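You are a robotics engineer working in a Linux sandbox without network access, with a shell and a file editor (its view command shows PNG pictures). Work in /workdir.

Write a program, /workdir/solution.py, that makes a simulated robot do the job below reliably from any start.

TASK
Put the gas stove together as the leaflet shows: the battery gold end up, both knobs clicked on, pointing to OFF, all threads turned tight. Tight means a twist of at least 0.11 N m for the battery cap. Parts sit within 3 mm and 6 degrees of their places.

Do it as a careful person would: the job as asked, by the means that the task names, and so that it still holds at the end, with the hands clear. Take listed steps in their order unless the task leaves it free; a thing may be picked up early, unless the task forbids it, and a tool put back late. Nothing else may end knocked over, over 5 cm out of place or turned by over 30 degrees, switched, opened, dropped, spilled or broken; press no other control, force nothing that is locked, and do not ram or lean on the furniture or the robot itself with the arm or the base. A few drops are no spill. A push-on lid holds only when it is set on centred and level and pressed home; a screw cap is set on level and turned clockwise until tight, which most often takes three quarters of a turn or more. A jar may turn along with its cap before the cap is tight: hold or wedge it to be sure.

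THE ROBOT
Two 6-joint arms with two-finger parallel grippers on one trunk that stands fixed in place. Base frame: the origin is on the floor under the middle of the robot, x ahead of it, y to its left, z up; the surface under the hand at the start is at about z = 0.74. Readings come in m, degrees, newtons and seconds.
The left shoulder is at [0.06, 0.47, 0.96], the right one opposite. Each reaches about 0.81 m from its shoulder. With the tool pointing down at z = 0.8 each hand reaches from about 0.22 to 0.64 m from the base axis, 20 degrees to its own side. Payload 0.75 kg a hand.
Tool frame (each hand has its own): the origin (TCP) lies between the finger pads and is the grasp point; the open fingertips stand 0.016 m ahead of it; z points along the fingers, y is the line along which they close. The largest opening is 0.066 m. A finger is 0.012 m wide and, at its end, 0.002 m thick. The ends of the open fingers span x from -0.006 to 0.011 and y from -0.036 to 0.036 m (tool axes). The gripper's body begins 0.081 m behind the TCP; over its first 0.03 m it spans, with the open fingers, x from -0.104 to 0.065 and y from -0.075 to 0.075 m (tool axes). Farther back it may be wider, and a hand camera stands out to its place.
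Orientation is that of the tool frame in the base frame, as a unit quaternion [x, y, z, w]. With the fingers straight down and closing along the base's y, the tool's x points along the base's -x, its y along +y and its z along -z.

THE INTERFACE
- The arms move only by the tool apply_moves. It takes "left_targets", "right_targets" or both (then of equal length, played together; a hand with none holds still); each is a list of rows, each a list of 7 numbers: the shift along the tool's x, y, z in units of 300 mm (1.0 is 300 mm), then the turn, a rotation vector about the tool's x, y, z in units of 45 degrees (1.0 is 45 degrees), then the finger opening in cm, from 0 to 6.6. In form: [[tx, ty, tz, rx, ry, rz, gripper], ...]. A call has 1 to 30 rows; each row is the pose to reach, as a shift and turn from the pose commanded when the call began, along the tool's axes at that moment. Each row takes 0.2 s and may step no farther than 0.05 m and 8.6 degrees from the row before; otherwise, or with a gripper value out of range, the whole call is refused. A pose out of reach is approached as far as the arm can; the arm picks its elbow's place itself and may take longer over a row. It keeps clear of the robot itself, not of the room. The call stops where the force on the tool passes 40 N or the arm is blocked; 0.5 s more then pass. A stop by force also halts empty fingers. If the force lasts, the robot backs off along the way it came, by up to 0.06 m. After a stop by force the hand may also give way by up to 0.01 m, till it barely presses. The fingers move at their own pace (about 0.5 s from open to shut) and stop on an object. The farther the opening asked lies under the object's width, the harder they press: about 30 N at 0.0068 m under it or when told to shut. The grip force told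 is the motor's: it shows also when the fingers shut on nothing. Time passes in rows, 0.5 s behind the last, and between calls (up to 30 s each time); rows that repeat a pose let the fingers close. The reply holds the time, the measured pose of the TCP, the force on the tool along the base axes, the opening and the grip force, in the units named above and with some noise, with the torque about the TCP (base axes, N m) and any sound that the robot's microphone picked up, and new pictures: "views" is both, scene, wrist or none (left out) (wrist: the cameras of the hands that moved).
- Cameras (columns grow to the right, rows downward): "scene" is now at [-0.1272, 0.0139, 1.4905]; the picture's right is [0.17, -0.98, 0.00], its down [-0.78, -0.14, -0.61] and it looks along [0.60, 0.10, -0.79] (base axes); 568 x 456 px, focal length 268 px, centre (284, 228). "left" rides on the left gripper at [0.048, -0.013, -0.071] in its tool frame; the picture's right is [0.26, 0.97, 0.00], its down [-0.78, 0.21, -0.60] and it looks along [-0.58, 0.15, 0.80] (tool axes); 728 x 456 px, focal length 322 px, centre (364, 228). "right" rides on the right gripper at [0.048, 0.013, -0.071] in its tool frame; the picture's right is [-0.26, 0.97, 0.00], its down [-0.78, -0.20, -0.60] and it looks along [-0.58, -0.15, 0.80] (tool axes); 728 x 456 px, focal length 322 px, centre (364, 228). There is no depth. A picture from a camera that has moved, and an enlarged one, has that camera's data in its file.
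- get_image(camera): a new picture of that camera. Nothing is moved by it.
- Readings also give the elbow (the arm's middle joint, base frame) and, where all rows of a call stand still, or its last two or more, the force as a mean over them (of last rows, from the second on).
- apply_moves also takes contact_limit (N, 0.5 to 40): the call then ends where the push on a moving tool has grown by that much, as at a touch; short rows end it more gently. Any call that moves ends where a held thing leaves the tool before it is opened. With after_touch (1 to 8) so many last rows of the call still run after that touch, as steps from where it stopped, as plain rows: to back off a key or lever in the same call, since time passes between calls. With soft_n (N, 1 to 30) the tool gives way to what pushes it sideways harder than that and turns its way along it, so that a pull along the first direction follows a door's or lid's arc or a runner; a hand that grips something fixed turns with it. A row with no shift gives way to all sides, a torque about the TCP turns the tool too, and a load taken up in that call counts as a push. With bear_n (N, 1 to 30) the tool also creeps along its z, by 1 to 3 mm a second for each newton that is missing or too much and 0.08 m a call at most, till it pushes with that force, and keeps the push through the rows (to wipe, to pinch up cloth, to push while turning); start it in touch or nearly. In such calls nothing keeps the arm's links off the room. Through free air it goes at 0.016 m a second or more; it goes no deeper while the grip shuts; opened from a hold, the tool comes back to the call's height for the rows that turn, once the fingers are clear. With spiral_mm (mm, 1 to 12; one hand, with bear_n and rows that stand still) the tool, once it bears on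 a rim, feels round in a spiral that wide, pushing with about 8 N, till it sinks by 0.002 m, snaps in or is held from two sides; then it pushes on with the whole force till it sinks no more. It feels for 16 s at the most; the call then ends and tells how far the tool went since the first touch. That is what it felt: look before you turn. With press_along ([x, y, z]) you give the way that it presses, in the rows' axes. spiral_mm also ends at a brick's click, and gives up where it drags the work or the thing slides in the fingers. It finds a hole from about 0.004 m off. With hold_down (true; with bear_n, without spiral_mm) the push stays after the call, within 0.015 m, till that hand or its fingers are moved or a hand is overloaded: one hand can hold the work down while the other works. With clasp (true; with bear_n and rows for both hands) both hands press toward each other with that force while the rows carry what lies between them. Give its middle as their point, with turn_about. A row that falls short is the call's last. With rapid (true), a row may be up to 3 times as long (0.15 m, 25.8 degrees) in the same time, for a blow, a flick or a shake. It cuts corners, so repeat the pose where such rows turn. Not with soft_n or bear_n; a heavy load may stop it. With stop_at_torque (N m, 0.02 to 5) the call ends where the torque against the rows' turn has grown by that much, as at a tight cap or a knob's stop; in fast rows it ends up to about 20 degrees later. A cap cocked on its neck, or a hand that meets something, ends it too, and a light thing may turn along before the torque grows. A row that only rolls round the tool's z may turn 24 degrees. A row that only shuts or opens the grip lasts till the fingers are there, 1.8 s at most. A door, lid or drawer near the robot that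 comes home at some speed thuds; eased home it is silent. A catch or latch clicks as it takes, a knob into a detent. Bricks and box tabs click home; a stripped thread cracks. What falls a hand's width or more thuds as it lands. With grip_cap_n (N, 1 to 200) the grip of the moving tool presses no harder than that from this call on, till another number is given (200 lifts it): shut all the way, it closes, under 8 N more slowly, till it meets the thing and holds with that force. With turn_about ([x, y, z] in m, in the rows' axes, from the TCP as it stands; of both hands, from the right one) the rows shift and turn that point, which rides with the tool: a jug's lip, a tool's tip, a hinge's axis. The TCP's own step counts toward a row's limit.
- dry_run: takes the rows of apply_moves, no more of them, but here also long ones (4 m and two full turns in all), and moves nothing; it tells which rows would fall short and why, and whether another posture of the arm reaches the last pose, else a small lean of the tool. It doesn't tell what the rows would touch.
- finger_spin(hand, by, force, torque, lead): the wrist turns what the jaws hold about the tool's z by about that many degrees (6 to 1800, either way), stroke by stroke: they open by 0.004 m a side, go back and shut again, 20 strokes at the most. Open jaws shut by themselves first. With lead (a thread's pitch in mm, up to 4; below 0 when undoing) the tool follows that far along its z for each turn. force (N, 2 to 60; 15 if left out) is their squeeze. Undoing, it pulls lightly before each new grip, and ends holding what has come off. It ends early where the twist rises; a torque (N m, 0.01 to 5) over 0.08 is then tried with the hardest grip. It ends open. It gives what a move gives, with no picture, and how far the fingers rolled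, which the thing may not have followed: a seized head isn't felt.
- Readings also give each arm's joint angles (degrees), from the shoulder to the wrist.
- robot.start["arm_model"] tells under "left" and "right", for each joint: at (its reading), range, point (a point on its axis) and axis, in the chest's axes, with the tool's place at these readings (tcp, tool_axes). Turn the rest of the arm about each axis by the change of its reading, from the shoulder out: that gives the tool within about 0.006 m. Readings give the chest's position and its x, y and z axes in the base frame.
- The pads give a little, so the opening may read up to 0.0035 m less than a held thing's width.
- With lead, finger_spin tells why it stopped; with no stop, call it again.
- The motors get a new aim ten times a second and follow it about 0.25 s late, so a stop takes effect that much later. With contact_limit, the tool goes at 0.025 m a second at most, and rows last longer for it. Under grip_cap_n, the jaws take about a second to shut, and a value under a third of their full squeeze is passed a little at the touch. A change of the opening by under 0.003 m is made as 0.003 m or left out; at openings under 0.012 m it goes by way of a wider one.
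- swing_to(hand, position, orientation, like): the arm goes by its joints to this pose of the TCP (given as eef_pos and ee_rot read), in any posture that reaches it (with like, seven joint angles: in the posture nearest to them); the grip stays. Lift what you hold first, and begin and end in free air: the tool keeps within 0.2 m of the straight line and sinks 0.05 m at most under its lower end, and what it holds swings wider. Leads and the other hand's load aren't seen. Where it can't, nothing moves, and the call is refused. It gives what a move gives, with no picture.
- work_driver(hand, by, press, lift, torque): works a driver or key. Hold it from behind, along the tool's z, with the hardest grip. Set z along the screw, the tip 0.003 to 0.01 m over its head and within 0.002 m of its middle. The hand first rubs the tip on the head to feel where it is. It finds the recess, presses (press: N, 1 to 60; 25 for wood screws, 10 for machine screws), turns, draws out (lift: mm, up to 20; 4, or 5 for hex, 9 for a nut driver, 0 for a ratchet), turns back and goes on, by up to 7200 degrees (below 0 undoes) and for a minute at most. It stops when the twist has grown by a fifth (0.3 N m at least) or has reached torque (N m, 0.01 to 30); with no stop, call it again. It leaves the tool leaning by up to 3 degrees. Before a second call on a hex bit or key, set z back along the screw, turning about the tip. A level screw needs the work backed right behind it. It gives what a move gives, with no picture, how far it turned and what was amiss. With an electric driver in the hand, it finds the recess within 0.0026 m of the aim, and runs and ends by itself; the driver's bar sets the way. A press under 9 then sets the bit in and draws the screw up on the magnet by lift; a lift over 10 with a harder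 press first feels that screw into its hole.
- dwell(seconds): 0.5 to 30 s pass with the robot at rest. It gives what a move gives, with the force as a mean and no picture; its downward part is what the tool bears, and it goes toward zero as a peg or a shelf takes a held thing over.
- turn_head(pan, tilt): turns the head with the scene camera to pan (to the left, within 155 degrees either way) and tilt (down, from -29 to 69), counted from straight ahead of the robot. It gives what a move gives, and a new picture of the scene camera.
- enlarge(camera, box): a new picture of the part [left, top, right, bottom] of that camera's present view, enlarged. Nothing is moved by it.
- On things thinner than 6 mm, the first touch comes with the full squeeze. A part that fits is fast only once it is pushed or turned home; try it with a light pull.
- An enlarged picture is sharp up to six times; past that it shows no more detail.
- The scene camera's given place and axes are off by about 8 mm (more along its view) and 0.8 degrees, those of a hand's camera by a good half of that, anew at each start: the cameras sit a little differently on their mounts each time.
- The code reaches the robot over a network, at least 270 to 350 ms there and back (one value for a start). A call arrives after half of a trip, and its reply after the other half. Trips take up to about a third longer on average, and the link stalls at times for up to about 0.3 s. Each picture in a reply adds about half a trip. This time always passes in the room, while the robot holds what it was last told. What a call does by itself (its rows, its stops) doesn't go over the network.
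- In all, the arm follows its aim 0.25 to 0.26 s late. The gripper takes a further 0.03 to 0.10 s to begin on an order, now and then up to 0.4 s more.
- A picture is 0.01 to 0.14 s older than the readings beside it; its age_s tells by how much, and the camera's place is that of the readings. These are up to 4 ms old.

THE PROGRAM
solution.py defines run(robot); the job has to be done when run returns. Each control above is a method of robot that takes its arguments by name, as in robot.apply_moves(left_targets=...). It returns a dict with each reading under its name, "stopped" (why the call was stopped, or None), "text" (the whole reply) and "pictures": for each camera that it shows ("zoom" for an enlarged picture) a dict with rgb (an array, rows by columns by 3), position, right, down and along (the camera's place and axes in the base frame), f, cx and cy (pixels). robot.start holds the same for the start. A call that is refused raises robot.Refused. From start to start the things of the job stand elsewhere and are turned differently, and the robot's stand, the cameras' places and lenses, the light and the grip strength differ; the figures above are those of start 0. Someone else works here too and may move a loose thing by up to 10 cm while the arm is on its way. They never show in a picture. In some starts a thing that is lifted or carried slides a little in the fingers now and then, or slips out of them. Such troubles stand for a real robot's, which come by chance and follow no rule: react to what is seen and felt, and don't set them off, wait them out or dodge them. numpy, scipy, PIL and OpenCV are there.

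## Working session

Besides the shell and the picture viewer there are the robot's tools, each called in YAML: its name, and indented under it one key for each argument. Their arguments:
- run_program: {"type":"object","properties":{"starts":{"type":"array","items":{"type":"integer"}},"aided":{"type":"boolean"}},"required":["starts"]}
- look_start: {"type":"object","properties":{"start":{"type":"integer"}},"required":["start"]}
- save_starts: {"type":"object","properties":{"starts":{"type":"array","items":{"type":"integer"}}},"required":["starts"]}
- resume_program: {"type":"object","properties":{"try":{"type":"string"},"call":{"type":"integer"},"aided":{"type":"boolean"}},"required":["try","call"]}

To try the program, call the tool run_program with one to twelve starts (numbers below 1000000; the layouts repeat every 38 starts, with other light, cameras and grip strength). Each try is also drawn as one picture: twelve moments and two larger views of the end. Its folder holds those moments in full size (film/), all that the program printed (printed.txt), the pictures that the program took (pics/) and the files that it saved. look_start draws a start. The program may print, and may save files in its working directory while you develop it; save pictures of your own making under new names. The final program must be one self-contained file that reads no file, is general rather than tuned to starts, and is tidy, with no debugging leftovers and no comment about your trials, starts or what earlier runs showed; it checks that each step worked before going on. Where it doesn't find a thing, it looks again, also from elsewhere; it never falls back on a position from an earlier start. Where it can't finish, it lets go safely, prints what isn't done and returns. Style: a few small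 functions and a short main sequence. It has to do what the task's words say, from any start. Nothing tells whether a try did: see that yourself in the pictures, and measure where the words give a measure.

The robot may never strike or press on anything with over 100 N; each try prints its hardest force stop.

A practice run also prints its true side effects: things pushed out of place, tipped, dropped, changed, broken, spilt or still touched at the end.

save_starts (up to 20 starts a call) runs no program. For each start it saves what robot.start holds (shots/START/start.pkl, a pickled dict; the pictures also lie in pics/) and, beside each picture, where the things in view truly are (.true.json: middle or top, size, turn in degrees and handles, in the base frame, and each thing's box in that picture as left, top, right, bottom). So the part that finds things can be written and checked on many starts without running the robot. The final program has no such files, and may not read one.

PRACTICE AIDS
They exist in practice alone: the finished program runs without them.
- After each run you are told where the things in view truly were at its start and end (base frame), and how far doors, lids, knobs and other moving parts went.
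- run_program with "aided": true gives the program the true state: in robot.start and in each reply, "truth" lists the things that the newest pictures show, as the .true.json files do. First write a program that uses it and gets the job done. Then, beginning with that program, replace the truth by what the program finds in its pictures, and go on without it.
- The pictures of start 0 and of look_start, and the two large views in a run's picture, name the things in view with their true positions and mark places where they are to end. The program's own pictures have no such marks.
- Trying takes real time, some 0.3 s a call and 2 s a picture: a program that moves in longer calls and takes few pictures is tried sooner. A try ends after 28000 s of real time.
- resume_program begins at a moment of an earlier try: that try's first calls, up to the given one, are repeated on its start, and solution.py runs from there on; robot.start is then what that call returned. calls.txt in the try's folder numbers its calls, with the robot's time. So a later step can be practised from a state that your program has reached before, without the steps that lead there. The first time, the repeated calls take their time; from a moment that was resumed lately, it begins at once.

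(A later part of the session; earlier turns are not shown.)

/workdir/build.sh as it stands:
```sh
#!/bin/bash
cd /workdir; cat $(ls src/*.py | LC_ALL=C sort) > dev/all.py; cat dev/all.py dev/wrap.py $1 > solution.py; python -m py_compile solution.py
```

```bash
cd /workdir; cat src/1_geometry.py src/2_shapes.py
```

```text
"""Puts the gas stove together in the order of its leaflet."""
import itertools
from collections import namedtuple
from operator import attrgetter

import cv2
import numpy as np
from scipy.ndimage import grey_closing, maximum_filter1d
from scipy.optimize import least_squares
from scipy.spatial.transform import Rotation

inv, norm = np.linalg.inv, np.linalg.norm
SIDE = {"left": 1, "right": -1}
TABLE, HOB = 0.74, 0.81          # heights of the table and of the stove's top plate
OPEN = 0.066                     # the fingers' widest opening
PITCH, TIGHT = 0.002, 0.25       # the battery cap's thread, and the twist read (with friction) when it is tight
ZOOM = 3                         # enlargement of the head camera's view of the table


class Trouble(Exception):
    """A step did not work out."""


# ---------------------------------------------------------------- poses (4 x 4 matrices; metres and degrees)

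def turn(axis, degrees):
    c, s = np.cos(np.radians(degrees)), np.sin(np.radians(degrees))
    i, j = {"x": (1, 2), "y": (2, 0), "z": (0, 1)}[axis]
    T = np.eye(4)
    T[i, i], T[i, j], T[j, i], T[j, j] = c, -s, s, c
    return T


def shift(x=0.0, y=0.0, z=0.0):
    T = np.eye(4)
    T[:3, 3] = x, y, z
    return T


def twist(v):
    T = shift(*v[:3])
    T[:3, :3] = Rotation.from_rotvec(v[3:]).as_matrix()
    return T


def untwist(T):
    return np.r_[T[:3, 3], Rotation.from_matrix(T[:3, :3]).as_rotvec()]


def carry(T, points):
    return np.asarray(points) @ T[:3, :3].T + T[:3, 3]


def carry_all(poses, points):
    poses = np.asarray(poses)
    return points @ poses[:, :3, :3].transpose(0, 2, 1) + poses[:, None, :3, 3]


def wrap(degrees, period=360):
    return (degrees + period / 2) % period - period / 2


def heading(T):
    return np.degrees(np.arctan2(T[1, 0] - T[0, 1], T[0, 0] + T[1, 1]))


def lean(T):
    return np.degrees(np.arccos(np.clip(T[2, 2], -1, 1)))


def upright(T):
    return shift(*T[:3, 3]) @ turn("z", heading(T))


def steadied(T):
    """A measured pose, set upright unless it clearly leans."""
    return T if lean(T) > 3 else upright(T)


def apart(A, B):
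    return norm(A[:2, 3] - B[:2, 3])


def tool(point, azimuth=0.0, tilt=0.0):
    """Fingers down, tipped forward by tilt towards the azimuth, closing level."""
    return shift(*point) @ turn("z", azimuth) @ turn("y", 180 - tilt)


def between(A, B, step, angle):
    """Poses on the straight way from A to B, at most step and angle apart."""
    spin = untwist(inv(A) @ B)[3:]
    n = int(max(norm(B[:3, 3] - A[:3, 3]) / step, np.degrees(norm(spin)) / angle)) + 1
    return [shift(*(B[:3, 3] - A[:3, 3]) * k / n) @ A @ twist(np.r_[0, 0, 0, spin * k / n])
            for k in range(1, n + 1)]


def grid(*axes):
    return np.array(list(itertools.product(*axes)), float)


# ---------------------------------------------------------------- kinematics

UPPER, FORE, HAND = (0.05955, 0.0, 0.3), 0.3, 0.1997


def shoulder(side):
    return np.array([0.06, 0.47 * SIDE[side], 0.96])


def bearing(side, point):
    way = np.asarray(point)[:2] - shoulder(side)[:2]
    return np.degrees(np.arctan2(way[1], way[0]))


def facing(T):
    """The azimuth of a tool pose."""
    return np.degrees(np.arctan2(-T[0, 1], T[1, 1]))


def roll(side, T):
    """How far the tool is turned away from the arm's own direction."""
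    return wrap(facing(T) - bearing(side, T[:3, 3]))


def forward(side, q):
    return (shift(*shoulder(side)) @ turn("z", q[0]) @ turn("y", q[1]) @ shift(*UPPER) @ turn("y", q[2])
            @ shift(z=FORE) @ turn("z", q[3]) @ turn("y", q[4]) @ turn("z", q[5]) @ shift(z=HAND))


def inverse(side, T):
    """Joint angles (elbow up) for a tool pose; the arm is stretched if the pose is too far."""
    w = T[:3, 3] - HAND * T[:3, 2] - shoulder(side)
    upper, crook = norm(UPPER), np.arctan2(UPPER[0], UPPER[2])
    bend = np.arccos(np.clip((w @ w - upper ** 2 - FORE ** 2) / (2 * upper * FORE), -1, 0.965))
    lift = np.arctan2(norm(w[:2]), w[2]) - np.arctan2(FORE * np.sin(bend), upper + FORE * np.cos(bend))
    q = np.degrees([np.arctan2(w[1], w[0]), lift - crook, bend + crook])
    R = (turn("z", q[0]) @ turn("y", q[1] + q[2])).T @ T
    wrist = np.arctan2(R[1, 2], R[0, 2]), np.arccos(np.clip(R[2, 2], -1, 1)), np.arctan2(R[2, 1], -R[2, 0])
    return np.r_[q, np.degrees(wrist)]


def strain(side, T):
    """How hard the pose is on the arm: 0 if it is easy, infinite if it is out of reach or the wrist would flip."""
    reach = norm(T[:3, 3] - HAND * T[:3, 2] - shoulder(side))
    _, lift, _, swivel, pitch, spin = inverse(side, T)
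    if reach > 0.596 or lift > 68 or abs(swivel) > 80 or not 14 < pitch < 120 or abs(spin) > 165:
        return np.inf
    return 40 * max(reach - 0.56, 0) + max(25 - pitch, 0) / 10


def eased(side, T):
    """The pose, drawn in until it is within reach and tipped until the wrist is bent neither too little nor too much."""
    for _ in range(60):
        waist, _, _, swivel, pitch, _ = inverse(side, T)
        plane = shift(*T[:3, 3]) @ turn("z", waist)
        if norm(T[:3, 3] - HAND * T[:3, 2] - shoulder(side)) > 0.597:
            T = plane @ shift(-0.002) @ inv(plane) @ T
        elif not 13 < pitch < 122 or abs(swivel) > 81:
            T = plane @ turn("y", 1 if pitch < 122 else -1) @ inv(plane) @ T
        else:
            break
    return T


# ---------------------------------------------------------------- shapes

def circle(x, y, z, r, n=24, sign=0):
    """Edge samples: point, tangent, and 1 if the outside is known to be the brighter side."""
    a = (np.arange(n) + 0.5) * 2 * np.pi / n
    c, s, o = np.cos(a), np.sin(a), np.ones(n)
    return np.stack([x + r * c, y + r * s, z * o, -s, c, 0 * o, sign * o], 1)


def line(a, b, n):
    a, b = np.array(a, float), np.array(b, float)
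    points = a + (b - a) * (np.arange(n)[:, None] + 0.5) / n
    return np.hstack([points, np.tile([*(b - a) / norm(b - a), 0], (n, 1))])


def moved(T, edges):
    return np.hstack([carry(T, edges[:, :3]), edges[:, 3:6] @ T[:3, :3].T, edges[:, 6:]])


class Shape:
    """A solid made of turned profiles (x, y, [(r, z), ...]) and boxes (heading, low corner, high corner), in mm."""

    def __init__(self, profiles, boxes=()):
        self.profiles = [(np.array([x, y]) / 1000, np.array(corners) / 1000) for x, y, corners in profiles]
        self.boxes = [(turn("z", angle), np.array(low) / 1000, np.array(high) / 1000) for angle, low, high in boxes]
        self.sections, edges = [], []
        for centre, corners in self.profiles:
            section = cv2.fillPoly(np.zeros((400, 400), np.uint8), [np.int32(corners * 4000 + 0.5)], 1)
            self.sections.append(cv2.erode(section, np.ones((3, 3))))
            edges += [circle(*centre, z, r, int(8 + 1200 * r)) for r, z in corners if r > 0]
        for frame, low, high in self.boxes:
            for a in itertools.product(*zip(low, high)):
                for k in np.flatnonzero((a == low) & (high - low > 0.007)):
                    ends = carry(frame, [a, np.where(np.arange(3) == k, high, a)])
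                    edges.append(line(*ends, int(400 * (high - low)[k]) + 1))
        self.edges = np.vstack(edges)
        self.radius, self.height = norm(self.edges[:, :2], axis=1).max(), self.edges[:, 2].max()
        self.wide = bool(self.radius > 0.05)

    def holds(self, points):
        inside = np.zeros(points.shape[:-1], bool)
        for (centre, _), section in zip(self.profiles, self.sections):
            r, z = norm(points[..., :2] - centre, axis=-1), points[..., 2]
            inside |= (section[tuple(np.clip(np.int32(np.array([z, r]) * 4000 + 0.5), 0, 399))] > 0) & (z > 0)
        for frame, low, high in self.boxes:
            local = points @ frame[:3, :3]
            inside |= ((local > low + 0.0003) & (local < high - 0.0003)).all(-1)
        return inside

    def outline(self, eye, floor=-1.0):
        """The edges that are seen from the eye; the last column marks those against the background."""
        edges = [self.edges]
        for centre, corners in self.profiles:
            way = eye[:2] - centre
            for (r, low), (above, high) in zip(corners, np.roll(corners, -1, 0)):
                for side in (1, -1) * int(r == above and high > low + 0.003):
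                    a = np.arctan2(way[1], way[0]) + side * np.arccos(min(r / norm(way), 1))
                    x, y = centre + r * np.array([np.cos(a), np.sin(a)])
                    edges.append(line((x, y, low), (x, y, high), int(400 * (high - low)) + 1))
        edges = np.vstack(edges)
        edges = edges[edges[:, 2] >= floor]
        ray = (eye - edges[:, :3]) / norm(eye - edges[:, :3], axis=1, keepdims=True)
        steps = np.geomspace(0.001, 1.6 * self.radius + self.height, 22)[:, None, None]
        seen = ~self.holds(edges[:, :3] + steps * ray).any(0)
        edges, ray = edges[seen], ray[seen]
        return np.column_stack([edges, ~self.holds(edges[:, :3] - steps * ray).any(0)])

    def resting(self, azimuth=0.0, tip=0.0, spin=0.0):
        """The pose at which it rests on the origin, spun about its axis and then tipped towards the azimuth."""
        T = turn("z", azimuth) @ turn("y", tip) @ turn("z", spin)
        return shift(*-T[:2, 2] * self.height / 2, -carry(T, self.edges[:, :3])[:, 2].min()) @ T

    def bounds(self, T):
        """The middle, the radius and the top of an upright cylinder round it at the pose T."""
        middle, up, half = T[:3, 3] + T[:3, 2] * self.height / 2, abs(T[2, 2]), self.height / 2
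        out = np.sqrt(max(1 - up ** 2, 0))
        return middle, min(self.radius + out * half, np.hypot(self.radius, half)), middle[2] + up * half + out * self.radius


def turned(*corners):
    return Shape([(0, 0, corners)])


def base_shape(r, recess):
    return turned((10.6, 0), (r, 0), (r, 24), (recess + 1.5, 24), (recess, 22.3), (recess, 17.2), (10.6, 17))


def flame_shape(r, spigot):
    return turned((12.5, 0), (spigot, 0), (spigot, 6.3), (r, 6.3), (r, 15.2), (r - 2, 17.5), (14, 17.5), (12.5, 16))


def cap_shape(r):
    return turned((0, 0), (11.9, 0), (11.9, 6.5), (r, 6.5), (r, 13.7), (r - 2, 16), (0, 16))


NECK_WALL = (13.5, 0), (16.45, 0), (16.45, 9), (15.45, 10), (14.2, 10), (13.5, 9.3)
NECK, LOADED_NECK = turned(*NECK_WALL), Shape([(0, 0, NECK_WALL), (0, 0, [(0, 0), (12.9, 0), (12.9, 18), (12, 19), (0, 19)])])
JET = turned((0, 0), (33, 0), (33, 2.3), (31, 4.2), (10, 4.2), (10, 18.2), (7.8, 20.3), (2.3, 20.3), (2.3, 10), (0, 10))
BASES = base_shape(28.8, 21.8), base_shape(23.4, 17.3)
FLAMES = flame_shape(36, 21.2), flame_shape(27.8, 16.7)
CAPS = cap_shape(21.8), cap_shape(17.2)
BATTERY = turned((0, 0), (12, 0), (12.9, 1), (12.9, 33), (12.9, 48), (12, 49), (3.3, 49), (3.3, 50), (0, 50))
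LID = turned((0, 21), (17, 21), (17, 0), (20.25, 0), (20.25, 22.3), (18.8, 24), (0, 24))
DRIP = turned((34.2, 0.3), (66, 0.7), (66, 15.6), (63.2, 15.6), (63, 3), (34.2, 2.5))
KNOB = Shape([(0, 0, [(0, 0), (18, 0), (18, 13), (16.3, 15.3), (0, 15.3)])],
             [(0, (-16.3, -5.5, 15), (16.3, 5.5, 27)), (0, (4, -1.55, 27), (16, 1.55, 27.6))])
SUPPORT = Shape([(0, 0, [(79.5, 17), (84.5, 17), (84.5, 23), (79.5, 23)])]
                + [(x, y, [(0, 0), (3, 0), (3, 17), (0, 17)]) for x, y in ((82, 0), (0, 82), (-82, 0), (0, -82))],
                [(a, (r, -2.5, low), (86.7, 2.5, high)) for a in (0, 90, 180, 270)
                 for r, low, high in ((77.3, 23, 52), (30.3, 52, 63.7))])

# Where and how the fingers take a part, in its own frame: the direction of the hand, the place along and across it,
# the lowest and highest level gripped, the width there, the opening to come with, how much worse than the best hold
# it is, the tilts that the hand may have, and how far it is rolled about its fingers.
TILTS = (-45, -30, -15, 0, 10, 20, 30, 38, 45, 52, 60)
SIDEWAYS, FROM_BELOW = (-90, 75, 90, 105), (-135, -120, 120, 135, 150, 180)
Hold = namedtuple("Hold", "angle along across low high width opening cost tilts bank", defaults=[0, TILTS, 0])
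# paint: a colour and the radius and height at which it shows; period: the turn after which a part looks the same.
# Heights over the hob: where the part meets its seat, how far the hand lowers it, and where it sits in the end.
# onto: the shape that it goes onto, and that one's height over the hob; sunk: how much of it is hidden in the seat.
Kind = namedtuple("Kind", "shape paint period holds entry rest seat onto sunk", defaults=[None, 0])


def holds_across(width, low, high, *below):
    """Holds across a round part: from above, from the side and, at the levels given for that, from below."""
    hold, middle = Hold(0, 0, 0, low, high, width, min(width + 0.02, OPEN)), (low + high) / 2
    return ([hold, hold._replace(low=middle - 0.012, high=middle + 0.012, tilts=SIDEWAYS)]
            + [hold._replace(low=low, high=high, tilts=FROM_BELOW) for low, high in below])


def holds_by_faces(radius, low, high):
    """Holds, this far from the axis, on the two faces of a round part that lies on its side."""
    middle, width = (low + high) / 2, high - low
    return [Hold(0, -radius, 0, middle - 0.012, middle + 0.012, width, min(width + 0.018, OPEN), 3, [90], bank) for bank in (90, -90)]


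BATTERY_HOLDS = (holds_across(0.026, 0.032, 0.048)
                 + [Hold(0, 0, 0, low, low + 0.012, 0.026, 0.036, 2, (-115, -90, -65, 65, 90, 115)) for low in (0.002, 0.036)]
                 + holds_by_faces(0, 0, 0.05))
DRIP_HOLDS = [Hold(0, 0, across, 0.0055, 0.016, 0.003, 0.023) for across in (0.0645, -0.0645)]
SUPPORT_HOLDS = ([Hold(0, along, 0, 0.051, 0.064, 0.005, 0.025, cost) for along, cost in ((-0.042, 0), (0.042, 0.5), (-0.07, 2))]
                 + [Hold(45, 0, across, 0.009, 0.023, 0.005, 0.025, 5) for across in (0.082, -0.082)])
FLAME_HOLDS = ([Hold(0, 0, across, 0.007, 0.017, 0.025, 0.036, 0, TILTS[1:7]) for across in (0.023, -0.023)]
               + [Hold(0, 0, 0, 0, 0.0055, 0.0424, 0.062, 0, FROM_BELOW)] + holds_by_faces(0.031, 0.0063, 0.0175))
KNOB_HOLDS = ([Hold(angle, 0, 0, 0.0165, 0.027, 0.0106, 0.026) for angle in (0, 180)]
              + [hold._replace(angle=angle, cost=2, tilts=tilts) for angle in range(0, 360, 45) for hold, tilts in
                 zip(holds_across(0.0356, 0.004, 0.014, (0.002, 0.012)), ((-45, 0, 20, 45), (-90, 90), (-135, 135)))])
KINDS = {
    "battery": Kind(BATTERY, ("brass", 0.008, 0.049), 0, BATTERY_HOLDS, 0.012, -0.016, -0.03, (NECK, 0), 0.042),
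    "battery cap": Kind(LID, ("red", 0.012, 0.024), 0,
                        holds_across(0.041, 0.008, 0.022, (0, 0.014)) + holds_by_faces(0.016, 0, 0.024),
                        0.014, 0.004, 0, (LOADED_NECK, 0)),
    "drip ring": Kind(DRIP, ("grey", 0.045, 0.003), 0, DRIP_HOLDS, 0.004, 0, 0, (JET, 0)),
    "large base": Kind(BASES[0], ("grey", 0.026, 0.024), 0,
                       holds_across(0.0576, 0.01, 0.024, (0, 0.014)) + holds_by_faces(0.024, 0, 0.024),
                       0.02, 0.004, 0.004, (JET, 0)),
    "small base": Kind(BASES[1], ("grey", 0.021, 0.024), 0,
                       holds_across(0.0468, 0.01, 0.024, (0, 0.014)) + holds_by_faces(0.019, 0, 0.024),
                       0.02, 0.004, 0.004, (JET, 0)),
    "large flame ring": Kind(FLAMES[0], ("brass", 0.024, 0.0175), 0, FLAME_HOLDS, 0.0278, 0.0212, 0.0212, None, 0.0066),
    "small flame ring": Kind(FLAMES[1], ("brass", 0.02, 0.0175), 0,
                             holds_across(0.056, 0.005, 0.016, (0.0065, 0.0145)) + holds_by_faces(0.015, 0, 0.0175),
                             0.0278, 0.0212, 0.0212, (BASES[1], 0.004), 0.0066),
    "large burner cap": Kind(CAPS[0], ("black", 0.012, 0.016), 0,
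                             holds_across(0.044, 0.0075, 0.015, (0.0065, 0.013)) + holds_by_faces(0.008, 0, 0.016),
                             0.0387, 0.032, 0.032, (FLAMES[0], 0.0212), 0.0067),
    "small burner cap": Kind(CAPS[1], ("black", 0.01, 0.016), 0,
                             holds_across(0.035, 0.0075, 0.015, (0.0065, 0.013)) + holds_by_faces(0.008, 0, 0.016),
                             0.0387, 0.032, 0.032, (FLAMES[1], 0.0212), 0.0067),
    "pan support": Kind(SUPPORT, ("black", 0.082, 0.021), 90, SUPPORT_HOLDS, 0, -0.007, -0.007, None, 0.007),
    "knob": Kind(KNOB, ("black", 0.012, 0.015), 360, KNOB_HOLDS, 0.013, 0.0015, 0),
}

# The stove, from the middle of its top: x away from the robot, y to the left.
WELL, BURNERS, STEMS = (0.07, 0), [(0.025, 0.135), (0.025, -0.135)], [(-0.1002, 0.0617), (-0.1002, -0.0617)]
HOLES = np.array([(x + i, y + j, 0) for x, y in BURNERS for i, j in grid((0.058, -0.058), (0.058, -0.058))])
STOVE_EDGES = np.vstack([circle(*hole, 0.00433, 16, 1) for hole in HOLES]
                        + [circle(x + 0.021, y, 0, 0.0026, 8) for x, y in STEMS]
                        + [line((0.135, y, 0), (-0.135, y, 0), 24) for y in (0.25, -0.25)]
                        + [line((0.135, 0.25, 0), (0.135, -0.25, 0), 40)])
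STOVE_EDGES = np.pad(STOVE_EDGES, ((0, 0), (0, 1)))
STEPS = ([("battery", WELL), ("battery cap", WELL)] + [("drip ring", place) for place in BURNERS]
         + [(f"{size} {name}", place) for name in ("base", "flame ring", "burner cap")
            for size, place in zip(("large", "small"), BURNERS)]
         + [("pan support", place) for place in BURNERS] + [("knob", place) for place in STEMS])


def placed(shape, point, eye):
    """The outline of a shape that stands at the point."""
    return moved(shift(*point), shape.outline(eye - point))


def bare_hob(eye):
    return np.vstack([STOVE_EDGES] + [placed(shape, (*place, 0), eye) for shape, place in zip((NECK, JET, JET), (WELL, *BURNERS))])


def finger(width, side, backs):
    """Corners of a finger's cross sections at these distances behind its tip, in the tool's frame."""
    return np.array([(x, side * (width / 2 + y), 0.016 - back) for back in backs
                     for x in (-0.001 - 0.356 * back, 0.0088 + 0.204 * back) for y in (0, 0.0021 + 0.425 * back)])


def finger_edges(side):
    tip, base = finger(OPEN, side, [0]), finger(OPEN, side, [0.04])
    return np.vstack([line(tip[3], base[3], 20), line(tip[0], base[0] + [0, side * 0.0039, 0], 20),
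                      line(tip[0], tip[2], 8)])


HAND_BODY = np.vstack([grid((-0.035, 0, 0.035), np.linspace(-0.075, 0.075, 7), [-0.081]),
                       grid((-0.104, -0.07, 0.065), (-0.025, 0, 0.025), [-0.081]),
                       grid([0.062], (-0.025, 0, 0.025), [-0.062]),
                       grid((-0.1, 0.06), (-0.05, 0.05), (-0.13, -0.2))])


def hand_points(width):
    return np.vstack([HAND_BODY] + [finger(width, side, np.arange(0.007, 0.08, 0.014)) for side in (1, -1)])
```

```bash
cd /workdir; cat src/3_pictures.py src/3b_search.py; cat dev/wrap.py; cat dev/mode_resume.py
```

```text
# ---------------------------------------------------------------- pictures

def camera_pose(picture):
    T = shift(*picture["position"])
    axes = np.stack([picture["right"], picture["down"], picture["along"]], 1)
    T[:3, :3] = Rotation.from_matrix(axes).as_matrix()
    return T


class View:
    """A picture with the best known pose of its camera."""

    def __init__(self, picture, pose):
        self.pose, self.f = pose, picture["f"]
        self.centre = np.array([picture["cx"], picture["cy"]])
        self.rgb = picture["rgb"]
        self.tone = cv2.GaussianBlur(np.sqrt(self.rgb.astype(np.float32) + 4), (0, 0), 0.8)
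        self.clear = np.pad(np.ones(np.subtract(self.rgb.shape[:2], 6), np.uint8), 3)
        self.slopes = {}

    def pixel(self, points):
        p = carry(inv(self.pose), points)
        return p[..., :2] / np.maximum(p[..., 2:], 1e-3) * self.f + self.centre

    def ground(self, pixels, z):
        rays = np.insert((pixels - self.centre) / self.f, 2, 1, axis=-1) @ self.pose[:3, :3].T
        return self.pose[:3, 3] + rays * (z - self.pose[2, 3]) / np.minimum(rays[..., 2:], -1e-6)

    def sample(self, image, pixels):
        grid = np.float32(pixels - 0.5).reshape(-1, pixels.shape[-2], 2)
        values = cv2.remap(image, grid, None, cv2.INTER_LINEAR, borderMode=cv2.BORDER_REPLICATE)
        return values.reshape(pixels.shape[:-1] + image.shape[2:])

    def shows(self, points, patch=1):
        pixels = np.clip(self.pixel(points), 0, np.subtract(self.clear.shape[::-1], 1)).astype(int)
        return (self.clear & patch)[pixels[..., 1], pixels[..., 0]] > 0

    def normals(self, T, edges):
        at = self.pixel(carry(T, edges[:, :3]))
        along = self.pixel(carry(T, edges[:, :3] + 1e-4 * edges[:, 3:6])) - at
        along /= norm(along, axis=1, keepdims=True) + 1e-12
        return at, along @ [[0, 1], [-1, 0]]

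    def nearest_edges(self, T, edges, reach):
        """For each sample the place, normal and strength of the picture's edge next to it, and whether it is in view."""
        at, across = self.normals(T, edges)
        steps = np.arange(-reach - 1, reach + 1.1, 0.5)
        comb = at[:, None] + steps[:, None] * across[:, None]
        lanes = [self.sample(self.tone, comb + k * across[:, None, ::-1] * [1, -1]) for k in (-1, 0, 1)]
        slope = sum(lane[:, 2:] - lane[:, :-2] for lane in lanes) / 3
        size = norm(slope, axis=2) / 1.73 * (slope.sum(2) * edges[:, 6:7] >= 0)
        peak = (size[:, 1:-1] >= size[:, 2:]) & (size[:, 1:-1] > size[:, :-2])
        strength = peak * np.maximum(size[:, 1:-1] - norm(lanes[2] - lanes[0], axis=2)[:, 2:-2] / 1.73 - 0.05, 0)
        rows, best = np.arange(len(at)), (strength * np.exp(-0.5 * (steps[2:-2] / (0.6 * reach)) ** 2)).argmax(1)
        a, b, c = (size[rows, best + k] for k in range(3))
        offset = steps[best + 2] + np.clip(0.25 * (a - c) / np.minimum(a - 2 * b + c, -1e-6), -0.5, 0.5)
        seen = self.sample(self.clear, comb[:, [0, len(steps) // 2, -1]]).all(1)
        return at + offset[:, None] * across, across, strength[rows, best] * seen, seen

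    def hide(self, points):
        """Leaves out the part of the picture that lies behind the hull of the points."""
        hull = cv2.convexHull(np.int32(np.clip(self.pixel(points), -9000, 9000)))
        cv2.polylines(cv2.fillConvexPoly(self.clear, hull, 0), [hull], True, 0, 5)
        self.slopes = {}

    def changes(self, before, points):
        """Leaves out all that is as in an earlier picture; gives the points that lie in each of the largest patches left."""
        changed = cv2.dilate(np.uint8(cv2.GaussianBlur(abs(self.tone - before.tone).max(2), (0, 0), 2) > 0.6), np.ones((13, 13)))
        contours = cv2.findContours(changed, cv2.RETR_EXTERNAL, cv2.CHAIN_APPROX_SIMPLE)[0]
        inside = [self.shows(points, cv2.fillConvexPoly(0 * changed, cv2.convexHull(contour), 1))
                  for contour in sorted(contours, key=cv2.contourArea, reverse=True)[:12]]
        self.clear &= changed
        return [some for some in inside if some.any()][:5]

    def blur(self, T, size):
        """A length at the pose T in pixels, to the nearest half."""
        return round(2 * float(np.clip(size * self.f / norm(T[:3, 3] - self.pose[:3, 3]), 0.5, 4))) / 2

    def scan(self, T, edges, offsets, blur):
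        """How well the picture's edges follow the given ones (the silhouette most), for each offset of the pose T."""
        if blur not in self.slopes:
            tone = cv2.GaussianBlur(self.tone, (0, 0), blur)
            dx, dy = (cv2.Sobel(tone, -1, *way) * (blur + 0.8) / 8 for way in ((1, 0), (0, 1)))
            xx, yy, xy = (dx * dx).mean(2), (dy * dy).mean(2), (dx * dy).mean(2)
            self.slopes[blur] = np.dstack([xx - yy, 2 * xy]) * (self.clear / (xx + yy + 0.03))[..., None]
        across = self.normals(T, edges)[1]
        doubled = np.stack([across[:, 0] ** 2 - across[:, 1] ** 2, 2 * across[:, 0] * across[:, 1]], 1)
        pixels = self.pixel(carry(T, edges[:, :3]) + offsets[:, None])
        return np.average((self.sample(self.slopes[blur], pixels) * doubled).sum(2), 1, 1 + edges[:, 7])

    def holes(self):
        """Places on the hob's plane of dark round spots as large as the holes for the pan supports."""
        grey = self.tone.mean(2) ** 2
        dark = grey < 0.55 * cv2.morphologyEx(grey, cv2.MORPH_CLOSE, np.ones((45, 45), np.uint8))
        found = []
        for contour in cv2.findContours(np.uint8(dark), cv2.RETR_LIST, cv2.CHAIN_APPROX_NONE)[0]:
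            rim = self.ground(contour[:, 0] + 0.5, HOB)
            radii = norm(rim - rim.mean(0), axis=1)
            if len(rim) > 7 and 0.0022 < radii.mean() < 0.0065 and radii.std() < 0.25 * radii.mean():
                found.append(rim.mean(0))
        return np.reshape(found, (-1, 3))


def fit(view, outline, T, slack, reaches=(5, 3, 2, 2)):
    """Moves the pose T, within its slack, until the outline lies on the view's edges.

    Returns the pose, its information matrix and the share of the outline that was found.
    """
    start, x, prior = T, np.zeros(6), np.diag(np.maximum(slack, 1e-6) ** -2.0)
    for reach in reaches:
        edges = outline(carry(inv(T), view.pose[:3, 3]))
        found, across, strength, seen = view.nearest_edges(T, edges, reach)
        weight = np.minimum(strength / 0.3, 1)
        miss, *moved = [((view.pixel(carry(start @ twist(x + dx), edges[:, :3])) - found) * across).sum(1)
                        for dx in np.vstack([np.zeros(6), 1e-5 * np.eye(6)])]
        J, dx = (moved - miss).T / 1e-5, np.zeros(6)
        for scale in reach * np.array([1, 0.5, 0.3, 0.25, 0.25]):
            w = weight / (1 + ((miss + J @ dx) / scale) ** 2) ** 2
            information = J.T @ (J * w[:, None]) + prior
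            dx = -np.linalg.solve(information, J.T @ (w * miss) + prior @ x)
        x = x + dx
        T = start @ twist(x)
    return T, information, (weight * (abs(miss + J @ dx) < 1)).sum() / max(seen.sum(), 1)


def support_of(view, outline, T):
    """The share of the outline, or of its silhouette alone, that the view shows at the pose T."""
    edges = outline(carry(inv(T), view.pose[:3, 3]))
    _, _, strength, seen = view.nearest_edges(T, edges, 1)
    return max(np.minimum(strength[some] / 0.15, 1).sum() / max(seen[some].sum(), 0.3 * some.sum(), 1)
               for some in (edges[:, 7] > 0, edges[:, 7] >= 0))


def refine(view, outline, poses, offsets, slack):
    """The best fit of the outline from among the poses with their offsets, and how well it is seen."""
    def doubt(T):
        return 15 * abs(T[2, 3] - poses[0][2, 3])

    outlines = [outline(carry(inv(T), view.pose[:3, 3])) for T in poses]
    coarse, fine = view.blur(poses[0], 0.0008), view.blur(poses[0], 0.0003)
    scores = np.array([view.scan(T, edges[::1 + len(edges) // 200], offsets, coarse) for T, edges in zip(poses, outlines)])
    scores -= 10 * abs(offsets[:, 2])
    nudges, starts = grid(*[np.linspace(-0.001, 0.001, 5)] * 3) * (np.ptp(offsets, axis=0) > 0), []
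    while len(starts) < 10 and scores.max() > -1:
        k, j = np.unravel_index(scores.argmax(), scores.shape)
        closer = view.scan(poses[k], outlines[k], offsets[j] + nudges, fine)
        start = shift(*offsets[j] + nudges[closer.argmax()]) @ poses[k]
        starts.append((doubt(start) - closer.max(), start))
        scores[k, norm(offsets - offsets[j], axis=1) < 0.0024] = -1
    fits = [fit(view, outline, T, slack, (3, 2, 2))[0] for _, T in sorted(starts, key=lambda entry: entry[0])[:3]]
    return max(((T, support_of(view, outline, T)) for T in fits), key=lambda entry: entry[1] - doubt(entry[0]))


def match_holes(view, stove, reach):
    """The stove's pose as this view has it, roughly, from the holes in its top."""
    spots, holes = view.holes(), carry(stove, HOLES)
    guesses = [s - h for s in spots for h in holes if norm(s - h) < reach]
    if not guesses:
        return stove, 0

    def gaps(guess):
        return norm(spots[:, None] - holes - guess, axis=2)

    guess = max(guesses, key=lambda g: np.exp(-(gaps(g).min(0) / 0.015) ** 2).sum() - 0.3 * norm(g) / reach)
    paired = gaps(guess).min(0) < 0.03
    pixels = view.pixel(spots[gaps(guess).argmin(0)[paired]])
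    eye = view.pose

    def moved(x):
        return shift(*guess) @ eye @ twist(x) @ inv(eye) @ stove

    def misfit(x):
        return np.r_[(view.pixel(carry(moved(x), HOLES[paired])) - pixels).ravel(), x[:3] / 0.01, x[3:] / 0.05]

    result = least_squares(misfit, np.zeros(6), loss="soft_l1")
    return moved(result.x), int((norm(result.fun[:-6].reshape(-1, 2), axis=1) < 4).sum())


def locate_stove(view, stove, reach):
    """The bare stove's pose, its information matrix, the share of its edges seen and the number of holes."""
    rough, holes = match_holes(view, stove, reach)
    return *fit(view, bare_hob, rough, [0.01] * 3 + [0.05] * 3, (8, 5, 3, 2, 2)), holes


def table_view(robot, overview, pose):
    """The head camera's enlarged pictures of the table, joined into one."""
    height, width = overview["rgb"].shape[:2]
    corners = View(overview, pose).pixel([(x, y, TABLE) for x in (0.2, 0.92) for y in (-0.68, 0.72)])
    left, top = np.maximum(corners.min(0), 0).astype(int)
    right, bottom = np.minimum(corners.max(0), (width, height)).astype(int)
    w, h = width / ZOOM, height / ZOOM
    joined = {"rgb": np.zeros((ZOOM * height, ZOOM * width, 3), np.uint8)}
    joined.update({key: ZOOM * overview[key] for key in ("f", "cx", "cy")})
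    for u in np.linspace(left, right - w, int(np.ceil((right - left) / (w - 4)))):
        for v in np.linspace(top, bottom - h, int(np.ceil((bottom - top) / (h - 4)))):
            tile = robot.enlarge(camera="scene", box=[u, v, u + w, v + h])["pictures"]["zoom"]
            k = joined["f"] / tile["f"]
            warp = np.array([[k, 0, joined["cx"] - k * (tile["cx"] - 0.5) - 0.5],
                             [0, k, joined["cy"] - k * (tile["cy"] - 0.5) - 0.5]])
            cv2.warpAffine(tile["rgb"], warp, (ZOOM * width, ZOOM * height), joined["rgb"], cv2.INTER_LINEAR,
                           cv2.BORDER_TRANSPARENT)
    return View(joined, pose)


# ---------------------------------------------------------------- finding the parts

# share: how much of the outline is seen, from 0 to 1; evidence: how many more of its samples are seen than lacking.
Sighting = namedtuple("Sighting", "pose share evidence")
evidence = attrgetter("evidence")


def painted(view, paint, shape, poses):
    """For each pose the share of a circle on the part, as far as it is in view, that has the part's colour."""
    colour, radius, height = paint
    points = carry_all(poses, np.vstack([circle(0, 0, height, radius, 12)]
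                                        + [circle(0, 0, 0, shape.radius + gap, 8) for gap in (0.012, 0.035)])[:, :3])
    tone = view.sample(view.tone, view.pixel(points)) + 0.1
    top, around, shown = tone[:, :12], np.quantile(tone[:, 12:].max(2), 0.8, axis=1, keepdims=True), view.shows(points[:, :12])
    red, brass = top[..., 0] > 1.38 * top[..., 1], top[..., 1] > 1.35 * top[..., 2]
    plain, level = ~red & ~brass, top.max(2) / around
    fitting = {"red": red, "brass": brass & ~red, "black": plain & (level < 0.75), "grey": plain & (level > 0.62)}[colour]
    return (fitting & shown).sum(1) / np.maximum(shown.sum(1), 3)


def knob_mark(view, T):
    """The knob's pose, turned to where its white line is, and how plainly the line shows."""
    poses = [shift(*offset) @ T @ turn("z", angle) for angle in range(0, 360, 4)
             for offset in grid((-0.0015, 0, 0.0015), (-0.0015, 0, 0.0015), [0])]
    spots = grid((0.0065, 0.0095, 0.0125), (-0.0036, 0, 0.0036), [KNOB.height])
    tone = view.sample(view.tone, view.pixel(carry_all(poses, spots))).min(2).reshape(-1, 3, 3)
    contrast = (np.log(tone[..., 1] + 0.1) - np.log(tone[..., ::2].max(2) + 0.1)).mean(1)
    return poses[contrast.argmax()], contrast.max()


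def match(view, kind, T, radius, height=0.0, tilt=0.005, floor=-1.0, turns=(-6, -3, 0, 3, 6)):
    """How the view shows this kind of part near the pose T."""
    span = np.arange(-radius, radius + 1e-6, 0.0015)
    offsets = grid(span, span, np.arange(-height, height + 1e-6, 0.0015))
    slack = [0.003, 0.003, max(height / 3, 0.0003), tilt, tilt, 0.1 * bool(kind.period)]
    poses = [T @ turn("z", angle) for angle in (turns if kind.period else [0])]
    pose, share = refine(view, lambda eye: kind.shape.outline(eye, floor), poses, offsets, slack)
    if kind.shape in (KNOB, *CAPS) and lean(pose) < 30:
        marked, contrast = knob_mark(view, pose)
        if kind.shape is KNOB and abs(wrap(heading(marked) - heading(pose))) > 10:
            pose, share = refine(view, KNOB.outline, [marked @ turn("z", a) for a in (-4, 0, 4)], offsets[:1] * 0, slack)
        share *= 1.0 if (contrast > 0.25) == (kind.shape is KNOB) else 0.5
    _, _, strength, seen = view.nearest_edges(pose, kind.shape.outline(carry(inv(pose), view.pose[:3, 3]), floor), 1)
    colour = painted(view, kind.paint, kind.shape, [pose])[0] / 0.6
    if kind.shape in (LID, *FLAMES, *CAPS) and norm(pose[:3, 3] - view.pose[:3, 3]) < 0.25:
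        wall = kind.paint[0], kind.shape.radius - 0.0005, 0.011      # a glossy top may mirror the light
        colour = max(colour, painted(view, wall, kind.shape, [pose])[0] / 0.5)
    return Sighting(pose, share * min(colour, 1), np.minimum(strength / 0.15, 1).sum() - seen.sum() / 2)


def ways_to_lie(shape, step):
    """Poses about the shape's middle with its axis in all directions, its rim step apart; the wide rings only lean."""
    angle, middle = 90 / np.ceil(1.4 * max(shape.radius, shape.height / 2) / step), shift(z=shape.height / 2)
    return [middle @ turn("z", azimuth) @ turn("x", tip) @ inv(middle) for tip in np.arange(0, 46 if shape.wide else 181, angle)
            for azimuth in np.linspace(0, 360, int(360 / angle * np.sin(np.radians(tip))) + 1, endpoint=False)]


def search(view, kind, spots, fallen=False):
    """The likeliest sightings of this kind of part among the spots: upright or, if fallen, lying in any way."""
    shape, blur = kind.shape, 0.0015 + 0.0015 * (fallen and kind.shape.wide)
    ways = np.array(ways_to_lie(shape, 4 * blur) if fallen else [np.eye(4)])
    if len(spots) and not fallen:
        poses = np.tile(np.eye(4), (len(spots), 1, 1))
        poses[:, :3, 3] = spots
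        spots = spots[np.concatenate([painted(view, kind.paint, shape, some) for some in np.array_split(poses, 1 + len(poses) // 9000)]) > 0.4]
    tiles = np.unique(np.round(spots[:, :2] / (0.08 + 2 * shape.radius * fallen)), axis=0, return_inverse=True)[1].ravel()
    scores, found = np.zeros((len(ways), len(spots)), np.float32), []
    for tile in np.unique(tiles):
        middle = spots[tiles == tile].mean(0)
        for k, pose in enumerate(shift(*middle) @ ways):
            edges = shape.outline(carry(inv(pose), view.pose[:3, 3]))
            edges = edges[edges[:, 2] < 0.024] if shape is SUPPORT or shape is KNOB and lean(pose) < 100 else edges
            scores[k, tiles == tile] = view.scan(pose, edges[::1 + len(edges) // 70], spots[tiles == tile] - middle, view.blur(pose, blur))
    while len(found) < 8 + 6 * fallen and scores.max(initial=0) > 0.1:
        k, j = np.unravel_index(scores.argmax(), scores.shape)
        found.append(match(view, kind, shift(*spots[j]) @ ways[k], 0.006, 0.0075 * fallen, 0.005 + 0.15 * fallen,
                           turns=np.arange(24) * kind.period / 24))
        alike = norm(ways[:, :3, 2] - ways[k, :3, 2], axis=1) < 6.5 * blur / shape.radius
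        scores[np.ix_(alike, norm(spots - spots[j], axis=1) < 0.012 + shape.radius / 2 * (not fallen))] = 0
    return found


def likeliest(kind, found, view, *others):
    """The best of a view's sightings, in a list, after more fitting; other views count too, and so does being upright."""
    def weighed(seen):
        more = sum(match(other, kind, seen.pose, 0.003, turns=[0]).evidence for other in others)
        return seen._replace(evidence=seen.evidence + more + 3 * (lean(seen.pose) < 3))

    found = [weighed(seen) for seen in found if seen.share > 0.3]
    for _ in range(2):
        found += [weighed(match(view, kind, seen.pose, 0.0045, 0.009, 0.15)) for seen in sorted(found, key=evidence)[-3:]]
    return sorted(found, key=evidence)[-1:]




# ---- development wrapper
import pickle as _pickle, traceback as _tb, time as _time, zlib as _zlib
_LOG = []
_NOTES = open('notes.txt', 'w')
class _Rec:
    def __init__(s, r): s._r = r; s.start = r.start; s.Refused = r.Refused; s._add('start', {}, r.start)
    def _add(s, name, kw, rep):
        d = {k: v for k, v in rep.items() if k != 'pictures'}
        d['pictures'] = {k: {**{a: b for a, b in p.items() if a != 'rgb'}, 'crc': _zlib.crc32(np.ascontiguousarray(p['rgb']).tobytes())} for k, p in (rep.get('pictures') or {}).items()}
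        _LOG.append((name, kw, d))
    def __getattr__(s, name):
        def call(**kw):
            rep = getattr(s._r, name)(**kw); s._add(name, kw, rep); return rep
        return call
def note(*a):
    np.set_printoptions(suppress=True, linewidth=200, precision=2)
    print('[%d]' % (len(_LOG) - 1), *[round(float(x), 4 if abs(x) < .1 else 2) if isinstance(x, float) else x for x in a], file=_NOTES, flush=True)
_run = run
def run(robot):
    try: _run(_Rec(robot))
    except Exception: print(_tb.format_exc())
    finally: _pickle.dump(_LOG, open('log.pkl', 'wb'))
_SHOWN = []
def show(view, shape, T, floor=-1.0):
    _SHOWN.append((len(_LOG) - 1, view.pixel(carry(T, shape.outline(carry(inv(T), view.pose[:3, 3]), floor)[:, :3])).astype('f4')))
    _pickle.dump(_SHOWN, open('shown.pkl', 'wb'))

def heard(reply):
    return [l for l in reply['text'].split('\n') if 'heard' in l]
def head_check(bench, kind, seat):
    name = [n for n in KINDS if KINDS[n] is kind][0]
    tr = [t for t in _LOG[-1][2].get('truth', []) if t['name'].split()[-1] == name.split()[-1] and t['name'].split()[0] in (name.split()[0], 'igniter', 'stove')]
    c = [t for t in bench.robot.start.get('truth', []) if t['name'] == 'gas stove']
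    if tr and c:
        place = np.array([c[0]['centre'][0], c[0]['centre'][1] + .011, HOB]) + (inv(bench.stove) @ seat)[:3, 3] + [0, 0, kind.shape.height / 2]
        t = min(tr, key=lambda t: norm(t['centre'] - place))
        note('  TRUE', (t['centre'] - place) * 1e3, t['tilt'], t['yaw'])
_KEPT = []
def keep(view, name, spots, seat):
    _KEPT.append(dict(call=len(_LOG) - 1, name=name, spots=spots.astype('f4'), seat=seat, pose=view.pose, clear=cv2.imencode('.png', view.clear)[1], truth=_LOG[-1][2].get('truth')))
    _pickle.dump(_KEPT, open('kept.pkl', 'wb'))

_ns = {}; exec(open('/workdir/dev/rp.py').read(), _ns)
class _Joined:
    def __init__(s, live):
        s.old = _ns['Replay'](_ns['loadrun']('/workdir/runs/' + RUN)); s.live = live; s.start = s.old.start; s.Refused = live.Refused
    def __getattr__(s, name):
        return getattr(s.old if s.old.i < CALL else s.live, name)
_run2 = run
def run(robot):
    global STEPS
    STEPS_ALL = list(STEPS); fp = fit_part; n = [0]
    def limited(*a):
        if len(_LOG) > CALL: n[0] += 1
        if n[0] > MORE: raise Trouble('enough')
        return fp(*a)
    globals()['fit_part'] = limited
    _run2(_Joined(robot))
RUN, CALL, MORE = '019_start103', 69, 1
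```

```bash
cd /workdir; ./build.sh; tail -3 solution.py | cut -c1-120; grep -c "open('/workdir" solution.py; cat dev/off.py; cat dev/n.sh; cat dev/drops.py | head -30
```

```text
def keep(view, name, spots, seat):
    _KEPT.append(dict(call=len(_LOG) - 1, name=name, spots=spots.astype('f4'), seat=seat, pose=view.pose, clear=cv2.imen
    _pickle.dump(_KEPT, open('kept.pkl', 'wb'))
0
import glob,re,sys,numpy as np
np.set_printoptions(suppress=True,precision=1)
V=lambda l:np.array([float(x) for x in re.search(r'\] .*?\[([^\]]*)\]',l)[1].split()])
R={}
for d in sorted(sum((glob.glob('/workdir/runs/'+a) for a in sys.argv[1:]),[])):
    for l in open(d+'/notes.txt'):
        if ' plan ' in l: side='L' if ' left ' in l else 'R'; seat=down=None
        elif '  seat ' in l: seat=V(l)
        elif '  down ' in l or '  wiggle' in l: down=V(l); f=l
        elif '  centred ' in l: down=V(l); seat=down*0
        elif '  sits ' in l and down is not None:
            n=re.search(r'sits ([a-z ]+) ',l)[1]; s=V(l)[:2]; sg=np.array([1,-1 if side=='L' else 1])
            R.setdefault(n.replace('large ','').replace('small ',''),[]).append(np.r_[seat[:2]*sg,down[:2]*sg,s*sg,(s-seat[:2]-down[:2])*sg]); down=None
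for n,v in R.items():
    v=np.array(v); r=np.hypot(v[:,4],v[:,5]); print('%-11s'%n,len(v),'mean seat,down,sits,res',v.mean(0),'sd',v.std(0),'worst',np.sort(r)[::-1][:4])
#!/bin/bash
# n.sh RUN from to [width]
echo "== $1"; grep -v -E "settle|wiggle|\] stove |stroke|  seat " /workdir/runs/$1/notes.txt | awk -F'[][]' -v a=$2 -v b=$3 '$2>=a && $2<=b' | sed 's/array//g; s/  */ /g' | cut -c1-${4:-165}
import sys,glob,re
for d in sorted(glob.glob('/workdir/runs/'+sys.argv[1])):
    out=[];cur=None
    for l in open(d+'/notes.txt'):
        if ' DROP ' in l:
            m=re.match(r'\[(\d+)\] DROP ([a-z ]+) (\d+) (\d+) \[([^\]]*)\] (.*)',l)
            p=[float(x) for x in m[5].split()]
            T=[([float(x) for x in a.replace(',',' ').split()],int(float(t))) for a,t in re.findall(r'array\(\[([^\]]*)\]\), ([\d.]+)',m[6])]
            c,t=min(T,key=lambda e:(e[0][0]-p[0])**2+(e[0][1]-p[1])**2) if T else ([0,0,0],-1)
            cur=['%s@%s z%.0f>(%.0f %.0f %.0f) t%d'%(''.join(w[0] for w in m[2].split())+m[2][1:3]*(' ' not in m[2]),m[1],p[2],*c,t),0]
        elif cur and 'TROUBLE' in l: cur[1]+=1
        elif cur and ('FITTED' in l or 'FAILED' in l):
            out.append(cur[0]+(' FAIL' if 'FAILED' in l else ' ok%d'%(cur[1]-1) if cur[1]>1 else '')); cur=None
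    print(d[-8:],' | '.join(out))
```

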